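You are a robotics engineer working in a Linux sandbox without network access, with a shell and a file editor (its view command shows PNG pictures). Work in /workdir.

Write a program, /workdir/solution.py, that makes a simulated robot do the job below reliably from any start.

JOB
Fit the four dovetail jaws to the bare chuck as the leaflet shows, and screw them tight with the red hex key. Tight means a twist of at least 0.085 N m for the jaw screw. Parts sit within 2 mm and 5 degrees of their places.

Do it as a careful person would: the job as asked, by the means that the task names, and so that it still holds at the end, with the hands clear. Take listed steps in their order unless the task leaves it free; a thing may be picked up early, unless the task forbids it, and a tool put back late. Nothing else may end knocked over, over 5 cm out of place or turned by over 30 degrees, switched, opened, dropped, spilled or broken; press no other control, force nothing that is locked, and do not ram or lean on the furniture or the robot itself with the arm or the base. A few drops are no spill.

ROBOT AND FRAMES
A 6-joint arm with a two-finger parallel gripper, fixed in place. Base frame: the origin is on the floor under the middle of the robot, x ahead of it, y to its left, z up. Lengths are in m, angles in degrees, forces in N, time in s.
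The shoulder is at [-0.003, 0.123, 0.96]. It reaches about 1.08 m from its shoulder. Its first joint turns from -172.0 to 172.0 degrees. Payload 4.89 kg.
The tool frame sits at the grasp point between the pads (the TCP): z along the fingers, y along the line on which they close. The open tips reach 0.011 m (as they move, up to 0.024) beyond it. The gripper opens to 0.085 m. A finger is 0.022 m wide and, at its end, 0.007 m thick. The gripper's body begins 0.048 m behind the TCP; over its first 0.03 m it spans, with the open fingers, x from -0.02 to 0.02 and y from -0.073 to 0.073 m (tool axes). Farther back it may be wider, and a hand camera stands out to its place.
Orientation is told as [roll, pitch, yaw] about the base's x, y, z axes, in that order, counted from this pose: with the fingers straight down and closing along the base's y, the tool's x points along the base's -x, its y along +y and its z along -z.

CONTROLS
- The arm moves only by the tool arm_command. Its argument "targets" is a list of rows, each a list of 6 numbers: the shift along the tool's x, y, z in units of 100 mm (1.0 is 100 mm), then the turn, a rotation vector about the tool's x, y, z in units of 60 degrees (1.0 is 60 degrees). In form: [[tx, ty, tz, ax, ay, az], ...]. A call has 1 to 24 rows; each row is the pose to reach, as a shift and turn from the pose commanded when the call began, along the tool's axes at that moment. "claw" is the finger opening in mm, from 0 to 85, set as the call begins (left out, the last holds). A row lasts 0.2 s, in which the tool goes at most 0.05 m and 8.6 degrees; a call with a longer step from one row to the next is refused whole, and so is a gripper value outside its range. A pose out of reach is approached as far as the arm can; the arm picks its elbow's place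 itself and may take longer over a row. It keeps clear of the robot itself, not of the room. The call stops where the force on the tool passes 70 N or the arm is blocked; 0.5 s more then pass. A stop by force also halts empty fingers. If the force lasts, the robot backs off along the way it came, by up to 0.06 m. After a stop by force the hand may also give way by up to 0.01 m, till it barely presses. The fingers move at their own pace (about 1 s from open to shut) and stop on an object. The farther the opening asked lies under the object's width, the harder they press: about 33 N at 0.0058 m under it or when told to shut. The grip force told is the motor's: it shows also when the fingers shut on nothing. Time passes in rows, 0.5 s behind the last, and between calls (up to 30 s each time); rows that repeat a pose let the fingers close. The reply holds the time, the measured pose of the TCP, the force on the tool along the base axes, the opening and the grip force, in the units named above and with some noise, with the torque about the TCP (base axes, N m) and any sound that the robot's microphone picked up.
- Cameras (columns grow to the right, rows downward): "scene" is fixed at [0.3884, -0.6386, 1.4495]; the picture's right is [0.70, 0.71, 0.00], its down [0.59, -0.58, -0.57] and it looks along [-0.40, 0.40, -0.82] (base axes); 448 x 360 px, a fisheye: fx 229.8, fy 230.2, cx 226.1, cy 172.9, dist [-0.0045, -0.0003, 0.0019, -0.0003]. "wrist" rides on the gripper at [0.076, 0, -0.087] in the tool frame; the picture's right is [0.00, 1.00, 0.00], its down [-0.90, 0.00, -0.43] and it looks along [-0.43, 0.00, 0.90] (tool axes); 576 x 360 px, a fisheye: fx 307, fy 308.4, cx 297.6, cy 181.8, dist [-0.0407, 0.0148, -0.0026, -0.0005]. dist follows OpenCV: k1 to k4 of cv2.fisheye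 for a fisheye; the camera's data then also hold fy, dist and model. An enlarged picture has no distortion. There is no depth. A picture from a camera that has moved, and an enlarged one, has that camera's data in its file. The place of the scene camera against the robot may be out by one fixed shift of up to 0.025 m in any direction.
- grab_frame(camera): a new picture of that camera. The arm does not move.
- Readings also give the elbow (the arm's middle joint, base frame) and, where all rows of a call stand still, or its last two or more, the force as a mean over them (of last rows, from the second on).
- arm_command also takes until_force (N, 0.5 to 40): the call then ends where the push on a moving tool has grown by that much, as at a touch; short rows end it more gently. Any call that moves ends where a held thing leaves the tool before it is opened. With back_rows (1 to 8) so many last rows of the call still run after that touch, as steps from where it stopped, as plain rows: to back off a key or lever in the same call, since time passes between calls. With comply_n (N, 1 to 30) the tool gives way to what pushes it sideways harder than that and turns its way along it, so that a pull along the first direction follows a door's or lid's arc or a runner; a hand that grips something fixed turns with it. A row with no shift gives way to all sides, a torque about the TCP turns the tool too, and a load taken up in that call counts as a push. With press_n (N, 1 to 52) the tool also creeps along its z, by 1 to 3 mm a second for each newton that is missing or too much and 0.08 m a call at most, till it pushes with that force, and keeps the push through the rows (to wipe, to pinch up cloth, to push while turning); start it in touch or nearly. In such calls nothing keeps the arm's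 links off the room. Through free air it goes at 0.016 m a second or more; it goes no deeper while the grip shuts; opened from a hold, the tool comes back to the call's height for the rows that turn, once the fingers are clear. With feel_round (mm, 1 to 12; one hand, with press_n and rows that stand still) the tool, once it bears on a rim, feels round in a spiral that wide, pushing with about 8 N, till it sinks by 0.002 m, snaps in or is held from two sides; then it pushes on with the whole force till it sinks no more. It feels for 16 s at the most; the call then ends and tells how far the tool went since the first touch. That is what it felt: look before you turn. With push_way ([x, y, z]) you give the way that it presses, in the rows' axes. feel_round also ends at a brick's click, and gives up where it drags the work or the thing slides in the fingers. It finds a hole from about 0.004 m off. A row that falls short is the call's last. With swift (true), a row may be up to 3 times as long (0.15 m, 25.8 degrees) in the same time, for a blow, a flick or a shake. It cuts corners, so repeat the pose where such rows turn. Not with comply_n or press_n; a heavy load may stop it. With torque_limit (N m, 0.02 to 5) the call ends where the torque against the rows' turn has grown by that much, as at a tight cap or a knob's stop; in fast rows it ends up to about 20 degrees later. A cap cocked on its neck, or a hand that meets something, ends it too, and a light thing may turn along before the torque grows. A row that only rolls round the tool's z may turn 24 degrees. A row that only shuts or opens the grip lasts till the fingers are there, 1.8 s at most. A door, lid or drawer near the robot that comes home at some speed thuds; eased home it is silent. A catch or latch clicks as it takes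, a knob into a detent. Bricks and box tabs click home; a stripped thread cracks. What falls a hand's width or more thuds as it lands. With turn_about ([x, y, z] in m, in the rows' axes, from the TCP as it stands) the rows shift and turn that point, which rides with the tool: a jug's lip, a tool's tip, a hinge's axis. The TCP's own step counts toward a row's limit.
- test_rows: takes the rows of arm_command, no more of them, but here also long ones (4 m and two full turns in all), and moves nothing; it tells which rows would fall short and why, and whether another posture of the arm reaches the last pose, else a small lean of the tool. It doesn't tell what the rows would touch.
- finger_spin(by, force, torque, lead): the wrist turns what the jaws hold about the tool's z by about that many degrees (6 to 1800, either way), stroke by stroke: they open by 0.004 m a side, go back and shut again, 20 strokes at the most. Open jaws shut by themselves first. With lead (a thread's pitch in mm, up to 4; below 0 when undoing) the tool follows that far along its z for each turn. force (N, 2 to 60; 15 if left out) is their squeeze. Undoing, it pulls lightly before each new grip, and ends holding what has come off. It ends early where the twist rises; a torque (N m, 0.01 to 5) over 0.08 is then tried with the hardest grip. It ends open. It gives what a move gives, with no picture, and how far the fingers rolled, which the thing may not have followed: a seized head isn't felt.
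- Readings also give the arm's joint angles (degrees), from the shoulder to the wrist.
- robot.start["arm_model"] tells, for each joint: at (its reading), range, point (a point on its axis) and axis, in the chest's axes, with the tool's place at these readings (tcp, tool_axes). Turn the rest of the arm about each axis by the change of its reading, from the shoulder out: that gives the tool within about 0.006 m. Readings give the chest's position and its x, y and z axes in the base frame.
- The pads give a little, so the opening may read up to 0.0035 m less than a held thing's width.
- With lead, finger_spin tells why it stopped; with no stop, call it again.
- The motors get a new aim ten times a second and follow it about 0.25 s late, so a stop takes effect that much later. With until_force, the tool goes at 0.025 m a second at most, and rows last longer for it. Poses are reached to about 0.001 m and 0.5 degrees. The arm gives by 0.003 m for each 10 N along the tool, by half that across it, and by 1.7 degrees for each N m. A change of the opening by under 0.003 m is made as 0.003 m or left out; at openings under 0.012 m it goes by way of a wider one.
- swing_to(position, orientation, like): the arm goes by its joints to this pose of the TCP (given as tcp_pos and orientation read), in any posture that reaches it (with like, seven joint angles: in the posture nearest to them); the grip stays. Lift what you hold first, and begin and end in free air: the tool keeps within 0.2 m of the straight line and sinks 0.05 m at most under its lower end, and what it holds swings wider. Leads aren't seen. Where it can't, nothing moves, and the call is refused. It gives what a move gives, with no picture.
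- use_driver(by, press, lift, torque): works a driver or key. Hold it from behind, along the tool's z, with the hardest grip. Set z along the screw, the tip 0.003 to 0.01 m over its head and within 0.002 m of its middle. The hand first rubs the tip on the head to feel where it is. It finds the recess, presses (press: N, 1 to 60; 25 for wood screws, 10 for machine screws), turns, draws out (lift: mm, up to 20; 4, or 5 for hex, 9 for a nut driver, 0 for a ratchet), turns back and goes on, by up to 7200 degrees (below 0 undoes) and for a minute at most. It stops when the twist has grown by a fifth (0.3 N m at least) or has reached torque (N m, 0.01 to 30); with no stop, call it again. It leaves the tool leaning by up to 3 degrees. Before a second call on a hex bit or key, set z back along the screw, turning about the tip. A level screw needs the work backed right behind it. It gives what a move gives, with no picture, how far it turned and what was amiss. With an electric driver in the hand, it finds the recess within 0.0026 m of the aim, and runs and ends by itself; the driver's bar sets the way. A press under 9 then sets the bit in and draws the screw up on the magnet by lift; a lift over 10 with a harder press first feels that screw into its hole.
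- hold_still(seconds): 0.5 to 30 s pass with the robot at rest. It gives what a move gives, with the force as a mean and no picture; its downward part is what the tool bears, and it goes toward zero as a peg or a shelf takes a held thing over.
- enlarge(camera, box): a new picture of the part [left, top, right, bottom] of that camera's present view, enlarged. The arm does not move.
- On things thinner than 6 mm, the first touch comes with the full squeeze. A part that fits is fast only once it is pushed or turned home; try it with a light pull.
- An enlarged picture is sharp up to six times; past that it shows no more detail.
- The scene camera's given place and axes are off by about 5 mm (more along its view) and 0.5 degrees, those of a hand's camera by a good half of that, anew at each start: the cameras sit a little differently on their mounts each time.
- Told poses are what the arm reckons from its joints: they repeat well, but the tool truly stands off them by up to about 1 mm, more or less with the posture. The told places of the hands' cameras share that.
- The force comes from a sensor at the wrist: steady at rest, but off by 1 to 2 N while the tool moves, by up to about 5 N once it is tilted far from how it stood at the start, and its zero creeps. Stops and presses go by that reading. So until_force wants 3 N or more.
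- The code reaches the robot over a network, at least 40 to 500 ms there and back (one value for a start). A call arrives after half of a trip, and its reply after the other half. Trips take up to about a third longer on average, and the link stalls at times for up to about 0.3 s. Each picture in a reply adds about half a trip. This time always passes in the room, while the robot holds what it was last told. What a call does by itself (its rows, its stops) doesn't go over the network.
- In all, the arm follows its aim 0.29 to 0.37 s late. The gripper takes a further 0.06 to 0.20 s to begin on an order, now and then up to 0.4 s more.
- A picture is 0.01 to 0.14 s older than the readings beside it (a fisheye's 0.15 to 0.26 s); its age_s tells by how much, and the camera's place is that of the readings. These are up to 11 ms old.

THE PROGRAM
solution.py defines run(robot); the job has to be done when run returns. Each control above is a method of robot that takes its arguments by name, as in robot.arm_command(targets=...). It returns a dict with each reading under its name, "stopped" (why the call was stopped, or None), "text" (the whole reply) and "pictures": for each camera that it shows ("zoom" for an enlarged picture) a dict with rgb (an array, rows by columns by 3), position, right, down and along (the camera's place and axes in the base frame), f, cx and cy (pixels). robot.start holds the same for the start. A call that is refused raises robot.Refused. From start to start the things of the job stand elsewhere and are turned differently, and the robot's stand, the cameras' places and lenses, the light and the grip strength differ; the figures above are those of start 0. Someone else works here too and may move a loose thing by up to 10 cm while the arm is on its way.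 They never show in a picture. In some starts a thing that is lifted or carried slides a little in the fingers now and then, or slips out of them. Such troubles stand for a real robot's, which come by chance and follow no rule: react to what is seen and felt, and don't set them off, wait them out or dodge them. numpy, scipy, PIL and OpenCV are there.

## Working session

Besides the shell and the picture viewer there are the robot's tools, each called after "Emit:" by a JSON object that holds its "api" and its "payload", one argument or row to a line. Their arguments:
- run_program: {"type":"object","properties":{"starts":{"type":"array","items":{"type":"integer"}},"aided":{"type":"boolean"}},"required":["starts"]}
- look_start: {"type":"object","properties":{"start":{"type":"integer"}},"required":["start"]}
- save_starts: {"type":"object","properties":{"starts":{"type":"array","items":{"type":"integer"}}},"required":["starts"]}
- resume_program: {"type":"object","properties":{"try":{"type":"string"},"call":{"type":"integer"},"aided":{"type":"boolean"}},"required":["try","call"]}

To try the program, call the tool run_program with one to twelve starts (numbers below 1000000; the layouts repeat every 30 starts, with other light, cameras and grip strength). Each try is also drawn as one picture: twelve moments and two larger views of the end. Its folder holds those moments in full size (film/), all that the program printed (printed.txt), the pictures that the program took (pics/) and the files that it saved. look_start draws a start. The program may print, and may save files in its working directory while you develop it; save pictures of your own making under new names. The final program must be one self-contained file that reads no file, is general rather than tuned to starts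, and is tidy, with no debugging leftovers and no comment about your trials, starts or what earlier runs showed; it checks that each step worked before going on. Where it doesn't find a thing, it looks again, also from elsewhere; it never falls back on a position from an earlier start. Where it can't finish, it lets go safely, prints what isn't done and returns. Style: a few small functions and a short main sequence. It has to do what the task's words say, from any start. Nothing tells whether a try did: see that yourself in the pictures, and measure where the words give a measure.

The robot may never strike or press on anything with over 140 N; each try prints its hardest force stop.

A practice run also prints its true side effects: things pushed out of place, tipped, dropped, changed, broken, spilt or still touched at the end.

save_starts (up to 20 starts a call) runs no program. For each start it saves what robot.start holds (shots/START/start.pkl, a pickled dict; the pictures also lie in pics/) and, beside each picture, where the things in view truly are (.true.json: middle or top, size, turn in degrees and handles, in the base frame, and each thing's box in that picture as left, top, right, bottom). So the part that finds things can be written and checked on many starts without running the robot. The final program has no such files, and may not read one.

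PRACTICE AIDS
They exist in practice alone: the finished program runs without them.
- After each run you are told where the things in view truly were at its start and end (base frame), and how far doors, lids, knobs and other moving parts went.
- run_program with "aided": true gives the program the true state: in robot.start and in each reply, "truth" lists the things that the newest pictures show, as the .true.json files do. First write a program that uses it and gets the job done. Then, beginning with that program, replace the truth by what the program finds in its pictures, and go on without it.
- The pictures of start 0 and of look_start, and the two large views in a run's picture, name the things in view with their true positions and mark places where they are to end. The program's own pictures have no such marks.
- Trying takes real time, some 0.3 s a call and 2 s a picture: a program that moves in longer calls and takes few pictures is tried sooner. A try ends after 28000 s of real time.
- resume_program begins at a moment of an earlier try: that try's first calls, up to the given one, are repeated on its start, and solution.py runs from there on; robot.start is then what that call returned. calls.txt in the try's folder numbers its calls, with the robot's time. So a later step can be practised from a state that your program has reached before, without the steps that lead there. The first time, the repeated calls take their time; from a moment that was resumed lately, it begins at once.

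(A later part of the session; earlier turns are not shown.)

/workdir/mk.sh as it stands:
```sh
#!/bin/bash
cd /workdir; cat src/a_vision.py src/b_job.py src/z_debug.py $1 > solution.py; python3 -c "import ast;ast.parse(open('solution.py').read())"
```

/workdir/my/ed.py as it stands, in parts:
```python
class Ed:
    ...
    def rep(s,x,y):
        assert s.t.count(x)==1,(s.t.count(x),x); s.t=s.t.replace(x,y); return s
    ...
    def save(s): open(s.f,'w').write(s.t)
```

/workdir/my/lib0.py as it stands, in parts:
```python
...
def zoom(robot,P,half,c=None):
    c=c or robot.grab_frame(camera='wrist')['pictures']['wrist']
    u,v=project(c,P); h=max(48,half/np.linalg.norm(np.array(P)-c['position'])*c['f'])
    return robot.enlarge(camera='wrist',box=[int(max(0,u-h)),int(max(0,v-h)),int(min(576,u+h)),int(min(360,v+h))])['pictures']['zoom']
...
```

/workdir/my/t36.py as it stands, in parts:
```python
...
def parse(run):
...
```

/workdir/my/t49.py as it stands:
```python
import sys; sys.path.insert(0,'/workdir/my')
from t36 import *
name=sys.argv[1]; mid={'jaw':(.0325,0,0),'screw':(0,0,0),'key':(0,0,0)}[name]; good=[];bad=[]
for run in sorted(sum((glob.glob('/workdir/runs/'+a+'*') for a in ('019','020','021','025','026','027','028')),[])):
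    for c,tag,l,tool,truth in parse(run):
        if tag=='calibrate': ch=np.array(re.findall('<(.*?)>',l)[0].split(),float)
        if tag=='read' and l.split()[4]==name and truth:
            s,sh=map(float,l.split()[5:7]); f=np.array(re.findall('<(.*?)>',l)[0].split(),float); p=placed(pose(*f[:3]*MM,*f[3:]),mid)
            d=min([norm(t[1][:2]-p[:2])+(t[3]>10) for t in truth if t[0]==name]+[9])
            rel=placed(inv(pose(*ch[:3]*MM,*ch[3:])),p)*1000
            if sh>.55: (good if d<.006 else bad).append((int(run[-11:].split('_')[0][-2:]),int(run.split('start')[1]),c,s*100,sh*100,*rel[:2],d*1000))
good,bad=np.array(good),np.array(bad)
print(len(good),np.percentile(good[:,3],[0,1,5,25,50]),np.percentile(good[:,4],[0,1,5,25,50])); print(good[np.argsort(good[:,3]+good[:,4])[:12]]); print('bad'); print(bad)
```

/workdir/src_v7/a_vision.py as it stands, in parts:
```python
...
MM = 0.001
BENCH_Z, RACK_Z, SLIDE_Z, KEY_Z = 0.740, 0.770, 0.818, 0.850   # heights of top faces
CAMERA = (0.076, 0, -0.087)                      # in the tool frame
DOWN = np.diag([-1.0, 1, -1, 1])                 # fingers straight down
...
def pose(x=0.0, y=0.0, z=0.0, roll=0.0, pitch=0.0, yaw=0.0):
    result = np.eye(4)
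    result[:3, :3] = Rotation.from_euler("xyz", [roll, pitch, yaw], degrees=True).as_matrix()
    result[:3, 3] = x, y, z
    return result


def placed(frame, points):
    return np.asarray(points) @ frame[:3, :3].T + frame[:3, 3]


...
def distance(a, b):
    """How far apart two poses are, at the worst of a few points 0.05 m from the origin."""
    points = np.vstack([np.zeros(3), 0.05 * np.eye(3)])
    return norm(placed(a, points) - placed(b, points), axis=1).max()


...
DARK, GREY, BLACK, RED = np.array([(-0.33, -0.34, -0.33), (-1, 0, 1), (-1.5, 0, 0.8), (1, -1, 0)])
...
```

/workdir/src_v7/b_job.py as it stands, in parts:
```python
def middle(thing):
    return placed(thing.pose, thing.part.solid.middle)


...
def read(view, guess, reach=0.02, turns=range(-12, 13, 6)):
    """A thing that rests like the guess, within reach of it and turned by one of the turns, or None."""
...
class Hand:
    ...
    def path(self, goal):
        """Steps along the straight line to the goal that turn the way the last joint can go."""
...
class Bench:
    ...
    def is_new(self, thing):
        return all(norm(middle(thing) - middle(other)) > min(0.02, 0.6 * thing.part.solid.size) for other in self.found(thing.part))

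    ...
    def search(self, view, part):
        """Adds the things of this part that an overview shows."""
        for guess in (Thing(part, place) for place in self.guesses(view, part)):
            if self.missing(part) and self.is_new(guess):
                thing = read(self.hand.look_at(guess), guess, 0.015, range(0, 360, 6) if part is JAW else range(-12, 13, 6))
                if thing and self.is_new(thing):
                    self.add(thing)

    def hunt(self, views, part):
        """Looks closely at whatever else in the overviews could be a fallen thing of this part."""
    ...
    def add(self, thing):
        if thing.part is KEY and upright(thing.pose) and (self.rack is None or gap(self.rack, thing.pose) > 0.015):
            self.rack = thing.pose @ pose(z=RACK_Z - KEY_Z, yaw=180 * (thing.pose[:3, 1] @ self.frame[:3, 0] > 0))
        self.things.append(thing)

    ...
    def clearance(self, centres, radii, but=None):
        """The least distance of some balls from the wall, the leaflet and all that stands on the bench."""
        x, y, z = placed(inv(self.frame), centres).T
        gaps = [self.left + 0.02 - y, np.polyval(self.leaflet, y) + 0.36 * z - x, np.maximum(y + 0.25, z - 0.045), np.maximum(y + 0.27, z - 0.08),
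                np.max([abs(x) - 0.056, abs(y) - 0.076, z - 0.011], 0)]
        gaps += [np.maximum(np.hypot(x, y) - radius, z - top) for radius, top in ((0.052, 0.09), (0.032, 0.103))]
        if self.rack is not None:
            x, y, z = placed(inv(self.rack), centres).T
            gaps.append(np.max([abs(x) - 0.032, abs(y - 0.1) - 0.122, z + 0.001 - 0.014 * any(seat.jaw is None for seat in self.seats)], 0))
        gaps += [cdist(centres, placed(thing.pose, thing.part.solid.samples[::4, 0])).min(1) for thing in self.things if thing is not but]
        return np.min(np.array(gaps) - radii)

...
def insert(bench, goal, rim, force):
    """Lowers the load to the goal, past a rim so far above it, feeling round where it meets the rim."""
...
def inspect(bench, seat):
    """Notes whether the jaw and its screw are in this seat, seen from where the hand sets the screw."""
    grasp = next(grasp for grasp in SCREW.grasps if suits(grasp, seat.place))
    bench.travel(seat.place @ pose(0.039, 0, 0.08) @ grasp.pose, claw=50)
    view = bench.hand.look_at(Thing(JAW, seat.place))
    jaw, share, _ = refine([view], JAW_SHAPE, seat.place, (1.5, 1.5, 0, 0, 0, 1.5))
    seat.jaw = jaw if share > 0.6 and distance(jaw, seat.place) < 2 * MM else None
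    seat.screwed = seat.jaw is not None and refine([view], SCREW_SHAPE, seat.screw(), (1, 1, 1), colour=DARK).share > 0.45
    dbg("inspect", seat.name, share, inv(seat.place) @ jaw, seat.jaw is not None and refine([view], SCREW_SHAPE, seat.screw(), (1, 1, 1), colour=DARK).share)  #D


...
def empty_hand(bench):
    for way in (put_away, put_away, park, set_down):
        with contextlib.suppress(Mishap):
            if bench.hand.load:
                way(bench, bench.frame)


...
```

View /workdir/my/v.png

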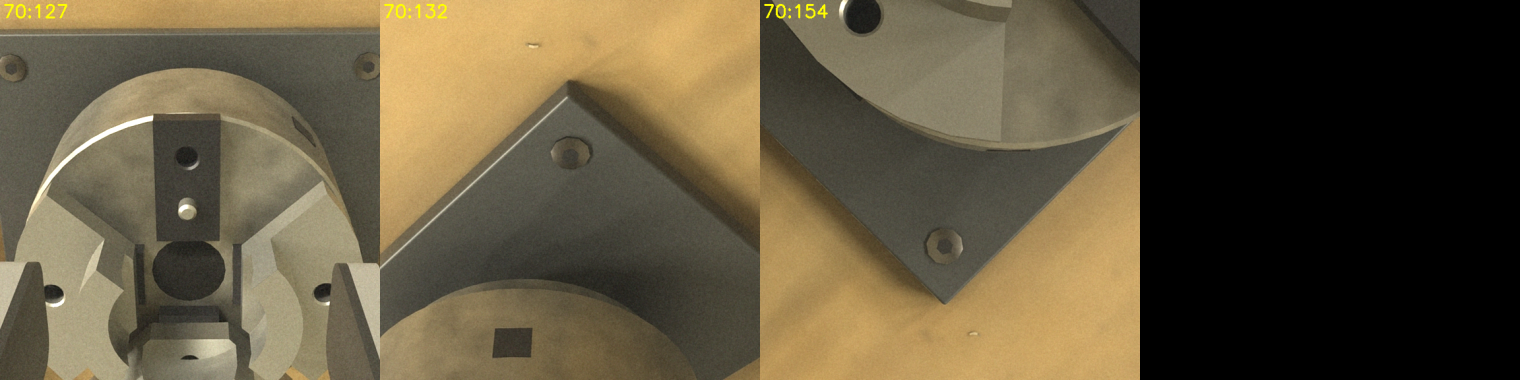

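```bash
cd /workdir; cat > my/t50.py <<'E'
import sys; sys.path.insert(0,'/workdir/my')
from t36 import *
rows=[]
for run in sorted(sum((glob.glob('/workdir/runs/'+a+'*') for a in ('019','020','021','025','026','027','028')),[])):
    ch=None
    for c,tag,l,tool,truth in parse(run):
        if tag=='calibrate': ch=np.array(re.findall('<(.*?)>',l)[0].split(),float); ch=pose(*ch[:3]*MM,*ch[3:])
        if tag=='inspect' and ch is not None and truth:
            w=l.split(); seat=ch@pose(z=-.003,yaw=dict(right=-90,left=90,far=0,near=180)[w[4]])
            f=np.array(re.findall('<(.*?)>',l)[0].split(),float); d=distance(pose(*f[:3]*MM,*f[3:]),np.eye(4))*1000
            dj=min([norm(t[1]-placed(seat,(.0325,0,.0138))) for t in truth if t[0]=='jaw']+[1])*1000
            ds=min([norm(t[1]-placed(seat,(.039,0,.012))) for t in truth if t[0]=='screw']+[1])*1000
            rows.append((int(run.split('/')[-1][:3]),int(run.split('start')[1]),c,float(w[5])*100,d,dj,100*float(w[-1]) if w[-1]!='False' else -1,ds))
r=np.array(rows); E=r[r[:,5]>8]; F=r[r[:,5]<2]
print('empty',len(E)); print(E[np.argsort(-E[:,3])[:8]]); e=E[E[:,4]<2.3]; print('empty&near'); print(e[np.argsort(-e[:,3])[:5]])
print('fitted',len(F)); print(F[np.argsort(F[:,3])[:5]]); print(F[np.argsort(-F[:,4])[:5]]); print('between'); print(r[(r[:,5]>=2)&(r[:,5]<=8)])
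S=F[F[:,7]<3]; print('screw in',len(S)); print(S[np.argsort(S[:,6])[:6]]); S=F[F[:,7]>=3]; print('screw out',len(S)); print(S[np.argsort(-S[:,6])[:6]])
E
python3 my/t50.py; python3 my/t49.py screw | tail -22; python3 my/t49.py key | tail -18
```

```text
empty 268
[[  26.    70.    68.    59.8    2.6   64.5   -1.  1000. ]
 [  26.    70.   130.    59.4    3.1   46.    -1.  1000. ]
 [  25.    78.   125.    59.     2.8   46.    -1.   184.1]
 [  27.    70.   127.    57.     3.4   45.4   -1.   175.1]
 [  26.    78.   121.    56.1    2.6   45.1   -1.   184.2]
 [  26.    70.    99.    56.     0.7   45.2   -1.  1000. ]
 [  27.    70.    96.    54.6    2.    44.3   -1.   172.7]
 [  27.    70.    63.    54.5    2.8   63.4   -1.   206.9]]
empty&near
[[  26.    70.    99.    56.     0.7   45.2   -1.  1000. ]
 [  27.    70.    96.    54.6    2.    44.3   -1.   172.7]
 [  26.    66.   156.    51.2    1.9   46.1   -1.   176.7]
 [  26.    66.   124.    51.1    1.9   46.1   -1.   188.9]
 [  26.    64.    94.    42.3    1.8   45.4   -1.   275.9]]
fitted 526
[[  25.    79.   121.    68.3    0.1    0.8   25.  1000. ]
 [  19.     4.   122.    69.     0.6    0.9   21.7  235. ]
 [  26.    64.   259.    70.1    0.9    0.7   67.2    0.2]
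 [  19.    15.   236.    70.1    0.3    0.9   20.7   54.6]
 [  27.    92.   120.    70.4    0.4    0.9   23.3  203.7]]
[[ 26.   78.  119.   77.5   1.5   0.3  25.  182.8]
 [ 26.   78.  244.   73.9   1.5   0.3  66.7   0.5]
 [ 25.   76.  328.   89.8   1.5   0.3  68.9   0.8]
 [ 19.   10.  259.   91.    1.4   1.1  16.1  54.4]
 [ 27.   71.   61.   86.5   1.4   0.9  18.6 166.6]]
between
[[  19.    15.    84.    90.2    1.2    2.3   16.7  234.2]
 [  19.    15.   205.    91.     1.1    2.3   21.7  234.2]
 [  19.    15.   234.    87.7    1.3    2.3   50.     1.9]
 [  21.    31.   169.    73.4    5.1    2.3   -1.  1000. ]
 [  21.    31.   222.    66.     5.2    2.3   -1.   108.5]
 [  21.    31.   323.    66.     4.8    2.3   -1.   108.5]
 [  21.    31.   467.    70.9    4.8    2.3   -1.   108.5]
 [  21.    31.   594.    71.7    5.1    2.3   -1.   108.5]
 [  21.    31.   692.    63.1    5.     2.3   -1.  1000. ]
 [  21.    31.   812.    68.9    5.1    2.3   -1.   108.5]
 [  21.    31.   933.    67.6    5.     2.3   -1.   108.5]
 [  21.    31.  1053.    66.     5.1    2.3   -1.   108.5]
 [  21.    31.  1173.    65.2    4.9    2.3   -1.   108.5]
 [  21.    31.  1263.    64.3    5.     2.3   -1.  1000. ]]
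screw in 160
[[ 27.   95.  225.   86.9   0.6   0.4  51.6   0.8]
 [ 27.   77.  298.   86.9   0.8   0.8  53.2   0.3]
 [ 25.   69.  265.   91.    0.3   0.8  54.8   1. ]
 [ 26.   68.  271.   89.3   0.9   0.5  56.7   0.4]
 [ 27.   97.  266.   88.1   0.6   0.9  56.7   0.3]
 [ 27.   92.  235.   86.5   0.8   0.3  57.4   0.6]]
screw out 366
[[  25.    75.   461.    82.4    0.5    0.7   55.     8.8]
 [  25.    67.   238.    93.     0.3    0.6   30.6   78. ]
 [  21.    32.   230.    96.3    0.4    0.9   29.  1000. ]
 [  26.    64.    92.    95.9    0.4    0.7   29.   272. ]
 [  26.    66.   122.    93.9    0.3    0.3   29.   219.3]
 [  21.    32.   441.    74.5    0.5    1.3   28.8 1000. ]]
 [  20.    33.   166.    55.5   75.    60.5 -127.1    2.7]
 [  19.    11.   164.    65.2   75.4   74.7 -190.2    0.6]
 [  27.    71.   170.    64.2   78.5   75.8 -191.3    1.6]
 [  20.    41.   170.    64.7   78.5   75.3 -190.3    1.4]
 [  25.    65.   169.    64.5   80.    67.2 -199.9    0.6]
 [  27.    95.   171.    65.4   80.3   66.9 -201.7    1.9]
 [  25.    75.   433.    70.8   75.   -74.  -197.2    0.4]
 [  27.    77.   232.    65.9   81.5   86.9 -156.5    0.4]
 [  19.    17.   205.    66.3   82.8   86.6 -156.6    0.8]
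 [  19.    10.   168.    66.8   82.5   87.6 -124.     1.2]]
bad
[[  21.    36.   513.    47.7   61.5  -13.5 -172.4   46.7]
 [  21.    36.   577.    44.3   68.9 -105.1 -158.8   45.9]
 [  21.    36.   578.    43.3   55.7  -60.  -164.5   91.4]
 [  21.    36.   592.    54.5   55.6 -103.1 -159.9   48. ]
 [  21.    36.   593.    52.    66.7  -58.9 -166.4   92.7]
 [  21.    36.   594.    47.4   65.   -13.8 -172.7  134.2]
 [  25.    75.   355.    49.4   62.5  -27.6 -190.8   46.7]
 [  27.    71.   349.    48.5   69.4  -60.6 -181.5  154.6]
 [  27.    71.   350.    44.7   60.   -15.3 -184.3  146.1]
 [  27.    71.   417.    48.3   58.3  -60.9 -181.3  154.6]
 [  27.    71.   418.    45.5   57.5  -15.4 -184.2  146. ]]
 [  19.     6.    30.    90.6   64.4   38.6 -178.3    2.7]
 [  25.    63.   345.    79.1   76.2  139.2 -112.9    1.1]
 [  19.    12.    30.    91.3   64.3   61.5 -190.9    1.7]
 [  19.    14.    27.    88.3   67.6   36.7 -122.4    1. ]
 [  19.     8.    24.    89.8   66.3   82.4 -179.3    1.6]
 [  19.    11.    24.    89.1   67.4  127.6 -192.8    1.6]]
bad
[[  20.    33.    26.    64.6   57.6  156.1  -95.5   12.3]
 [  20.    33.    63.    90.9   75.6  156.4 -106.8 9000. ]
 [  20.    33.   165.    91.2   75.2  156.4 -106.8 9000. ]
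 [  25.    63.    34.    80.1   74.4  161.3 -108.5 9000. ]
 [  25.    63.   170.    89.7   66.7  161.3 -107.8 9000. ]
 [  25.    63.   212.    91.    71.   161.3 -108.  9000. ]
 [  25.    63.   392.    68.1   59.8  -67.9    2.8 1001.5]
 [  25.    78.   409.    71.1   64.  -158.4  -54.1 1024.8]
 [  25.    78.   419.    65.7   63.4 -175.7  -81.9 1057.4]
 [  26.    63.    34.    92.    76.9  158.8 -107.5 9000. ]
 [  26.    63.   190.    92.    78.1  158.7 -107.6 9000. ]]
```

```bash
cd /workdir; python3 - <<'E'
import sys; sys.path.insert(0,'/workdir/my')
from ed import Ed
Ed('a_vision.py').rep('''CAMERA = (0.076''','''PLATE = (0.056, 0.076)                           # half the size of the chuck's base plate
CAMERA = (0.076''').save()
b=Ed('b_job.py')
b.rep('''                if thing and self.is_new(thing):
                    self.add(thing)

    def hunt''','''                if thing and self.is_new(thing) and any(abs(placed(inv(self.frame), middle(thing))[:2]) > PLATE):
                    self.add(thing)

    def hunt''')
b.rep("abs(x) - 0.056, abs(y) - 0.076, z - 0.011","abs(x) - PLATE[0], abs(y) - PLATE[1], z - 0.011")
b.rep("seat.jaw = jaw if share > 0.6 and","seat.jaw = jaw if share > 0.64 and")
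b.rep("colour=DARK).share > 0.45","colour=DARK).share > 0.42")
b.rep('''        with contextlib.suppress(Mishap):
            if bench.hand.load:''','''        with contextlib.suppress(Mishap, bench.hand.robot.Refused):
            if bench.hand.load:''')
b.save()
E
./mk.sh; ls my/*.png pics | head -40
```

```text
my/mont0.png
my/mont1.png
my/monts.png
my/v.png
my/v2.png
my/v3.png

pics:
```

View /workdir/runs/027_start75/film.png

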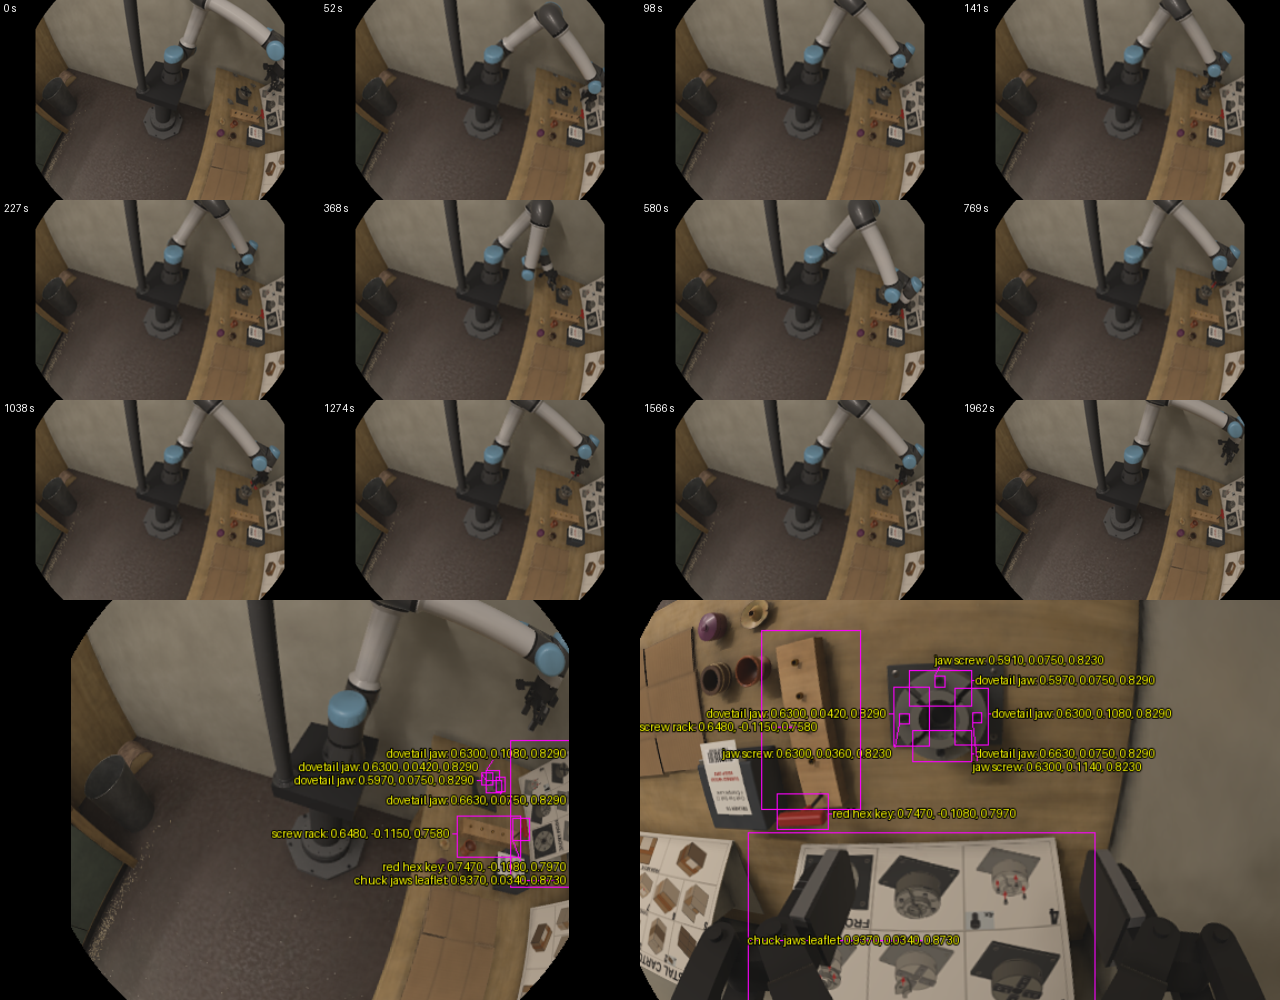

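```bash
cd /workdir; ls runs | head -8; ls runs/001*/ runs/001*/pics | head -40; cat runs/001*/calls.txt | head -20 | cut -c1-160
```

```text
002_start1
003_start0
004_start0
005_start0
006_start0
007_start0
008_start0
009_start1ls: cannot access 'runs/001*/': No such file or directory
ls: cannot access 'runs/001*/pics': No such file or directory
cat: 'runs/001*/calls.txt': No such file or directory
```

```bash
cd /workdir; ls runs/002_start1 runs/002_start1/pics runs/003_start0/pics | head -60; cut -c1-140 runs/002_start1/calls.txt | head -30
```

```text
runs/002_start1:
pics

runs/002_start1/pics:
000_scene.json
000_scene.png
000_wrist.json
000_wrist.png

runs/003_start0/pics:
000_scene.json
000_scene.png
000_wrist.json
000_wrist.png
003_wrist.json
003_wrist.png
005_zoom.json
005_zoom.pngcut: runs/002_start1/calls.txt: No such file or directory
```

```bash
cd /workdir; ls runs/003_start0/pics runs/004_start0/pics | tr '\n' ' '; python3 - <<'E'
import cv2,glob,numpy as np
fs=[f for f in sorted(glob.glob('/workdir/runs/003_start0/pics/*zoom.png'))][:12]
ims=[cv2.resize(cv2.imread(f),(300,220)) for f in fs]
for i,f in zip(ims,fs): cv2.putText(i,f[-12:],(2,14),0,.5,(0,255,255),1)
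while len(ims)%4: ims.append(ims[0]*0)
cv2.imwrite('/workdir/my/v.png',np.vstack([np.hstack(ims[i:i+4]) for i in range(0,len(ims),4)]))
E
```

```text
runs/003_start0/pics: 000_scene.json 000_scene.png 000_wrist.json 000_wrist.png 003_wrist.json 003_wrist.png 005_zoom.json 005_zoom.png  runs/004_start0/pics: 000_scene.json 000_scene.png 000_wrist.json 000_wrist.png 002_zoom.json 002_zoom.png 003_zoom.json 003_zoom.png 004_zoom.json 004_zoom.png 005_zoom.json 005_zoom.png 006_zoom.json 006_zoom.png 007_zoom.json 007_zoom.png 010_wrist.json 010_wrist.png 015_wrist.json 015_wrist.png 016_zoom.json 016_zoom.png 021_wrist.json 021_wrist.png 022_zoom.json 022_zoom.png 027_wrist.json 027_wrist.png 028_zoom.json 028_zoom.png 033_wrist.json 033_wrist.png 034_zoom.json 034_zoom.png 039_wrist.json 039_wrist.png 040_zoom.json 040_zoom.png 045_wrist.json 045_wrist.png 046_zoom.json 046_zoom.png 051_wrist.json 051_wrist.png 052_zoom.json 052_zoom.png 
```

View /workdir/my/v.png

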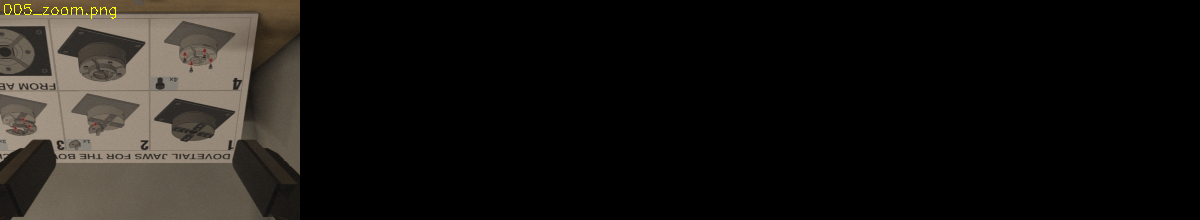

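```bash
cd /workdir; python3 - <<'E'
import cv2,glob,numpy as np
fs=[f'/workdir/runs/004_start0/pics/00{i}_zoom.png' for i in range(2,8)]
ims=[cv2.resize(np.clip(cv2.imread(f)[::-1,::-1]*1.6,0,255).astype(np.uint8),(420,330)) for f in fs]
cv2.imwrite('/workdir/my/v.png',np.vstack([np.hstack(ims[i:i+3]) for i in range(0,6,3)]))
E
```

```text
(no output)
```

View /workdir/my/v.png

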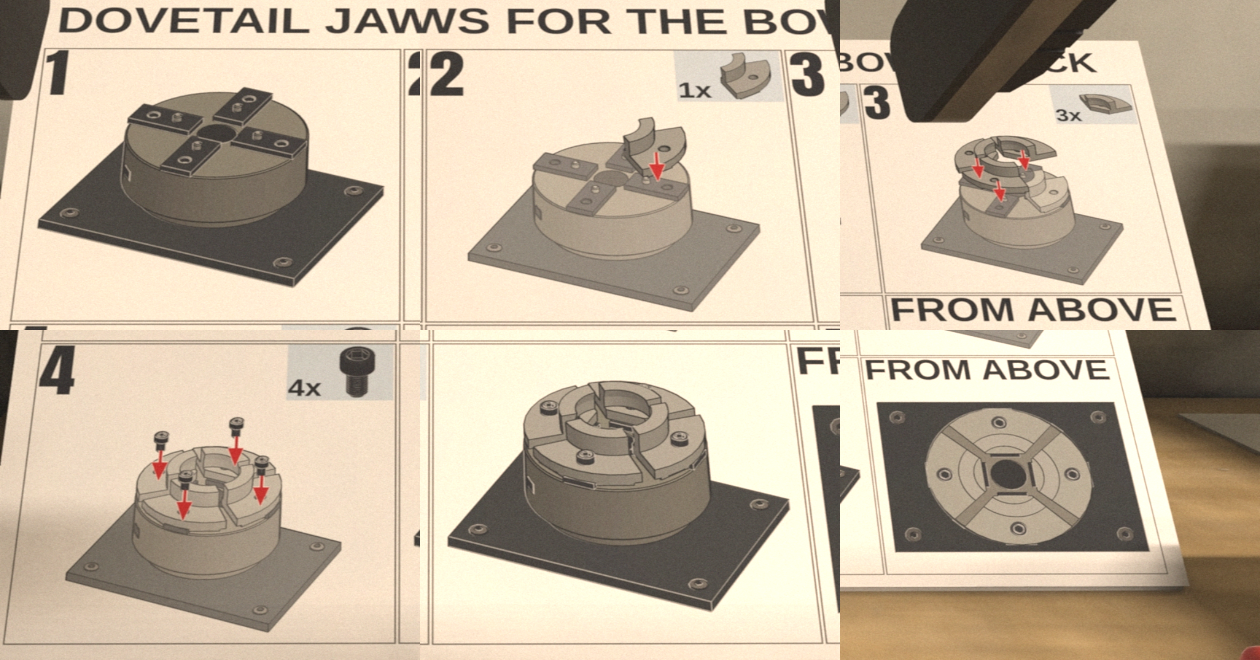

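```bash
cd /workdir; cat > final.sh <<'E'
#!/bin/bash
cd /workdir; cat src/a_vision.py src/b_job.py | grep -v '#D$' > solution.py; python3 -c "import ast;ast.parse(open('solution.py').read())"
E
chmod +x final.sh; ./final.sh; wc solution.py; grep -n "dbg\|save_state\|truth\|open(" solution.py; awk 'length>130{print FILENAME": "FNR": "$0}' src/a_vision.py src/b_job.py | grep -v '#D$' | cut -c5-; python3 - <<'E'
import ast,re,builtins
s=open('/workdir/solution.py').read(); t=ast.parse(s)
names=set()
for n in ast.walk(t):
    if isinstance(n,(ast.FunctionDef,ast.ClassDef)): names.add(n.name)
    if isinstance(n,ast.alias): names.add(n.asname or n.name)
    if isinstance(n,ast.Attribute) and isinstance(n.ctx,ast.Store): names.add(n.attr)
for n in t.body:
    if isinstance(n,ast.Assign): names|={x.id for x in ast.walk(n) if isinstance(x,ast.Name) and isinstance(x.ctx,ast.Store)}
print('once:',[n for n in names if len(re.findall(r'\b'+n+r'\b',s))<2])
for f in ast.walk(t):
    if isinstance(f,ast.FunctionDef):
        st={x.id for x in ast.walk(f) if isinstance(x,ast.Name) and isinstance(x.ctx,ast.Store)}|{a.arg for a in f.args.args}
        ld={x.id for x in ast.walk(f) if isinstance(x,ast.Name) and isinstance(x.ctx,ast.Load)}
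        if st-ld-{'_','self'}: print(f.name,st-ld-{'_','self'})
E
```

```text
 1083  7038 55166 solution.py
a_vision.py: 131:         shown = ~((weights > 1e-6).all(2) & (weights.sum(2) > 1.002)).any(0) & (norm(np.cross(ways, unit(eye - points)), axis=1) > 0.3)
a_vision.py: 166:                   np.swapaxes([ring(radius, z, 2.8, SPAN) for radius, z in ((22.6, 11.5), (27.2, 11.5), (27.6, 27.5), (18.3, 27.5))], 0, 1),
a_vision.py: 167:                   *([ring(radius, z, x, range(0, 360, 30))] for radius, z, x in ((3.25, 11.55, 39), (3.7, 2.95, 39), (3.7, 2.95, 25))))
a_vision.py: 168: SCREW_SHAPE = Solid([ring(radius, z) for radius, z in ((2.4, -18), (2.95, -17.3), (2.95, -6), (4.85, -6), (4.85, -0.6), (4.3, 0))], spacing=1)
a_vision.py: 195:         self.pose[:3, :3] = self.pose[:3, :3] @ self.tool[:3, :3].T @ np.transpose([self.lens[key] for key in ("right", "down", "along")])
a_vision.py: 329:     ranked = sorted(((*sighting(views, point, size / 6, part, [place]), place) for place in part.tumbles), key=lambda match: -match[0])
a_vision.py: 330:     fits = [refine(views, part.solid, pose(*centre) @ place, (5, 5, 5, 15, 15, 15), (6, 4, 3, 2, 1.3, 0.8, 0.8)[2 * (size < 0.03):],
b_job.py: 14:     score, best = spot(view, centre, reach, part.mark, part.colour, turned(inv(centre) @ guess.pose, [0] if part is SCREW else turns))[0]
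b_job.py: 24:     for (turn, opening, width), lean in itertools.product(((90, 24, 12.7), (-90, 24, 12.7), (0, 50, 37), (180, 50, 37)), range(-32, 33, 8)):
b_job.py: 32: JAW = Part("jaw", JAW_SHAPE, JAW_SHAPE, GREY, None, 0, (0, 4), tumbles(JAW_SHAPE, (0, 22, 45, 68, 90, 115, 141, 160, 180), range(0, 360, 24)), list(jaw_grasps()),
b_job.py: 33:            [((23.8, 0, 20), X, 12.7), ((22.9, 0, 22), Y, 37), ((37.2, 0, 7), Y, 64.2), ((36, 20, 6), Z, 11.5), ((36, -20, 6), Z, 11.5)])
b_job.py: 36:              [((0, 0, z), np.array(line), width) for z, width in ((-3, 9.7), (-13, 5.5)) for line in ring(1, 0, 0, range(0, 180, 30))]
b_job.py: 62:         yield from ((thing.pose @ pose(yaw=spin), grasp) for grasp in thing.part.grasps for spin in (0, 180)[:1 + (thing.part is SCREW)])
b_job.py: 81:     balls, half, tip = [(0, 0, -75, 38), (0, 0, -120, 40), (0, 0, -170, 45), (76, 0, -100, 30), (40, 0, -110, 30)], opening / 2, fingertip(opening - 12)
b_job.py: 83:         balls += [(x, side * (half + 3.5), tip - 5.3, 5) for x in (-7, 7)] + [(x, side * (half + y), tip, 0) for x in (-11, 11) for y in (0, 7)]
b_job.py: 197:                 fits += [refine([view], part.solid, raised(guess, -sag * MM), slack, axes=self.pose, colour=part.outline) for sag in part.sags]
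b_job.py: 198:         fit = max(fits, key=lambda fit: fit.share - (30 if firm else 5) * norm(placed(fit.pose - before, part.solid.corners)[:, :2], axis=1).max())
b_job.py: 248:     chuck, share, hand.camera_error = refine(views, SLIDES, chuck, (5, 5, 0, 0, 0, 3, 3, 3, 4, 0.4, 0.4, 0.4), (9, 6, 4, 2.5, 1.5, 1, 0.8))
b_job.py: 273:         self.seats = [Seat(name, chuck @ pose(z=-0.003, yaw=yaw)) for name, yaw in (("right", -90), ("left", 90), ("far", 0), ("near", 180))]
b_job.py: 306:             matches = spot(view, self.frame @ pose(-0.04, 0.04), 0.3, part.mark, GREY, turned(pose(-0.0325), range(0, 360, 15)), 10)
b_job.py: 314:         return all(norm(middle(thing) - middle(other)) > min(0.02, 0.6 * thing.part.solid.size) for other in self.found(thing.part))
b_job.py: 377:         self.travel(min((raised(self.rack, 0.136) @ grasp.pose for grasp in KEY.grasps), key=lambda tool: abs(posture(tool).twist)))
b_job.py: 386:         gaps = [self.left + 0.02 - y, np.polyval(self.leaflet, y) + 0.36 * z - x, np.maximum(y + 0.25, z - 0.045), np.maximum(y + 0.27, z - 0.08),
b_job.py: 391:             gaps.append(np.max([abs(x) - 0.032, abs(y - 0.1) - 0.122, z + 0.001 - 0.014 * any(seat.jaw is None for seat in self.seats)], 0))
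b_job.py: 392:         gaps += [cdist(centres, placed(thing.pose, thing.part.solid.samples[::4, 0])).min(1) for thing in self.things if thing is not but]
b_job.py: 403:         return np.inf if room < 0 else 10 * max(0, 1 - room / 0.015) ** 2 + 5 * max(0, 1 - spare / 0.015) ** 2 + abs(arm.twist) / 300
b_job.py: 451:             cost = bench.awkwardness(place @ grasp.pose, grasp.opening, thing) + grasp.cost + 3 * (not suits(grasp, goal)) + 2 * failures
b_job.py: 551:         rest = pose(yaw=heading((inv(bench.frame) @ goal)[:, 0]) - heading(rest[:, 0]) if upright(rest) else -heading(-rest[:, 2])) @ rest
b_job.py: 553:         for x, y, turn in itertools.product(np.arange(-0.2, 0.13, 0.04), np.arange(-0.08, 0.17, 0.04), (0, -60, 60, -120, 120, 180)):
b_job.py: 582:         homes = [home for hole in holes for home in (bench.rack @ hole @ pose(yaw=yaw) for yaw in range(0, 360, turn)) if bench.is_new(Thing(part, home))]
b_job.py: 706:     return any(upright(key.pose) and abs(wrapped(heading(key.pose[:, 0]) - heading(bench.rack[:, 0]), 180)) < 15 for key in bench.found(KEY))
b_job.py: 760:     steps = [(seat, *step) for step in ((jaw_is_fitted, fit_jaw), (screw_is_set, set_screw), (screw_is_tight, turn_screw)) for seat in bench.seats]
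once: ['run']
screw_is_tight {'bench'}
```

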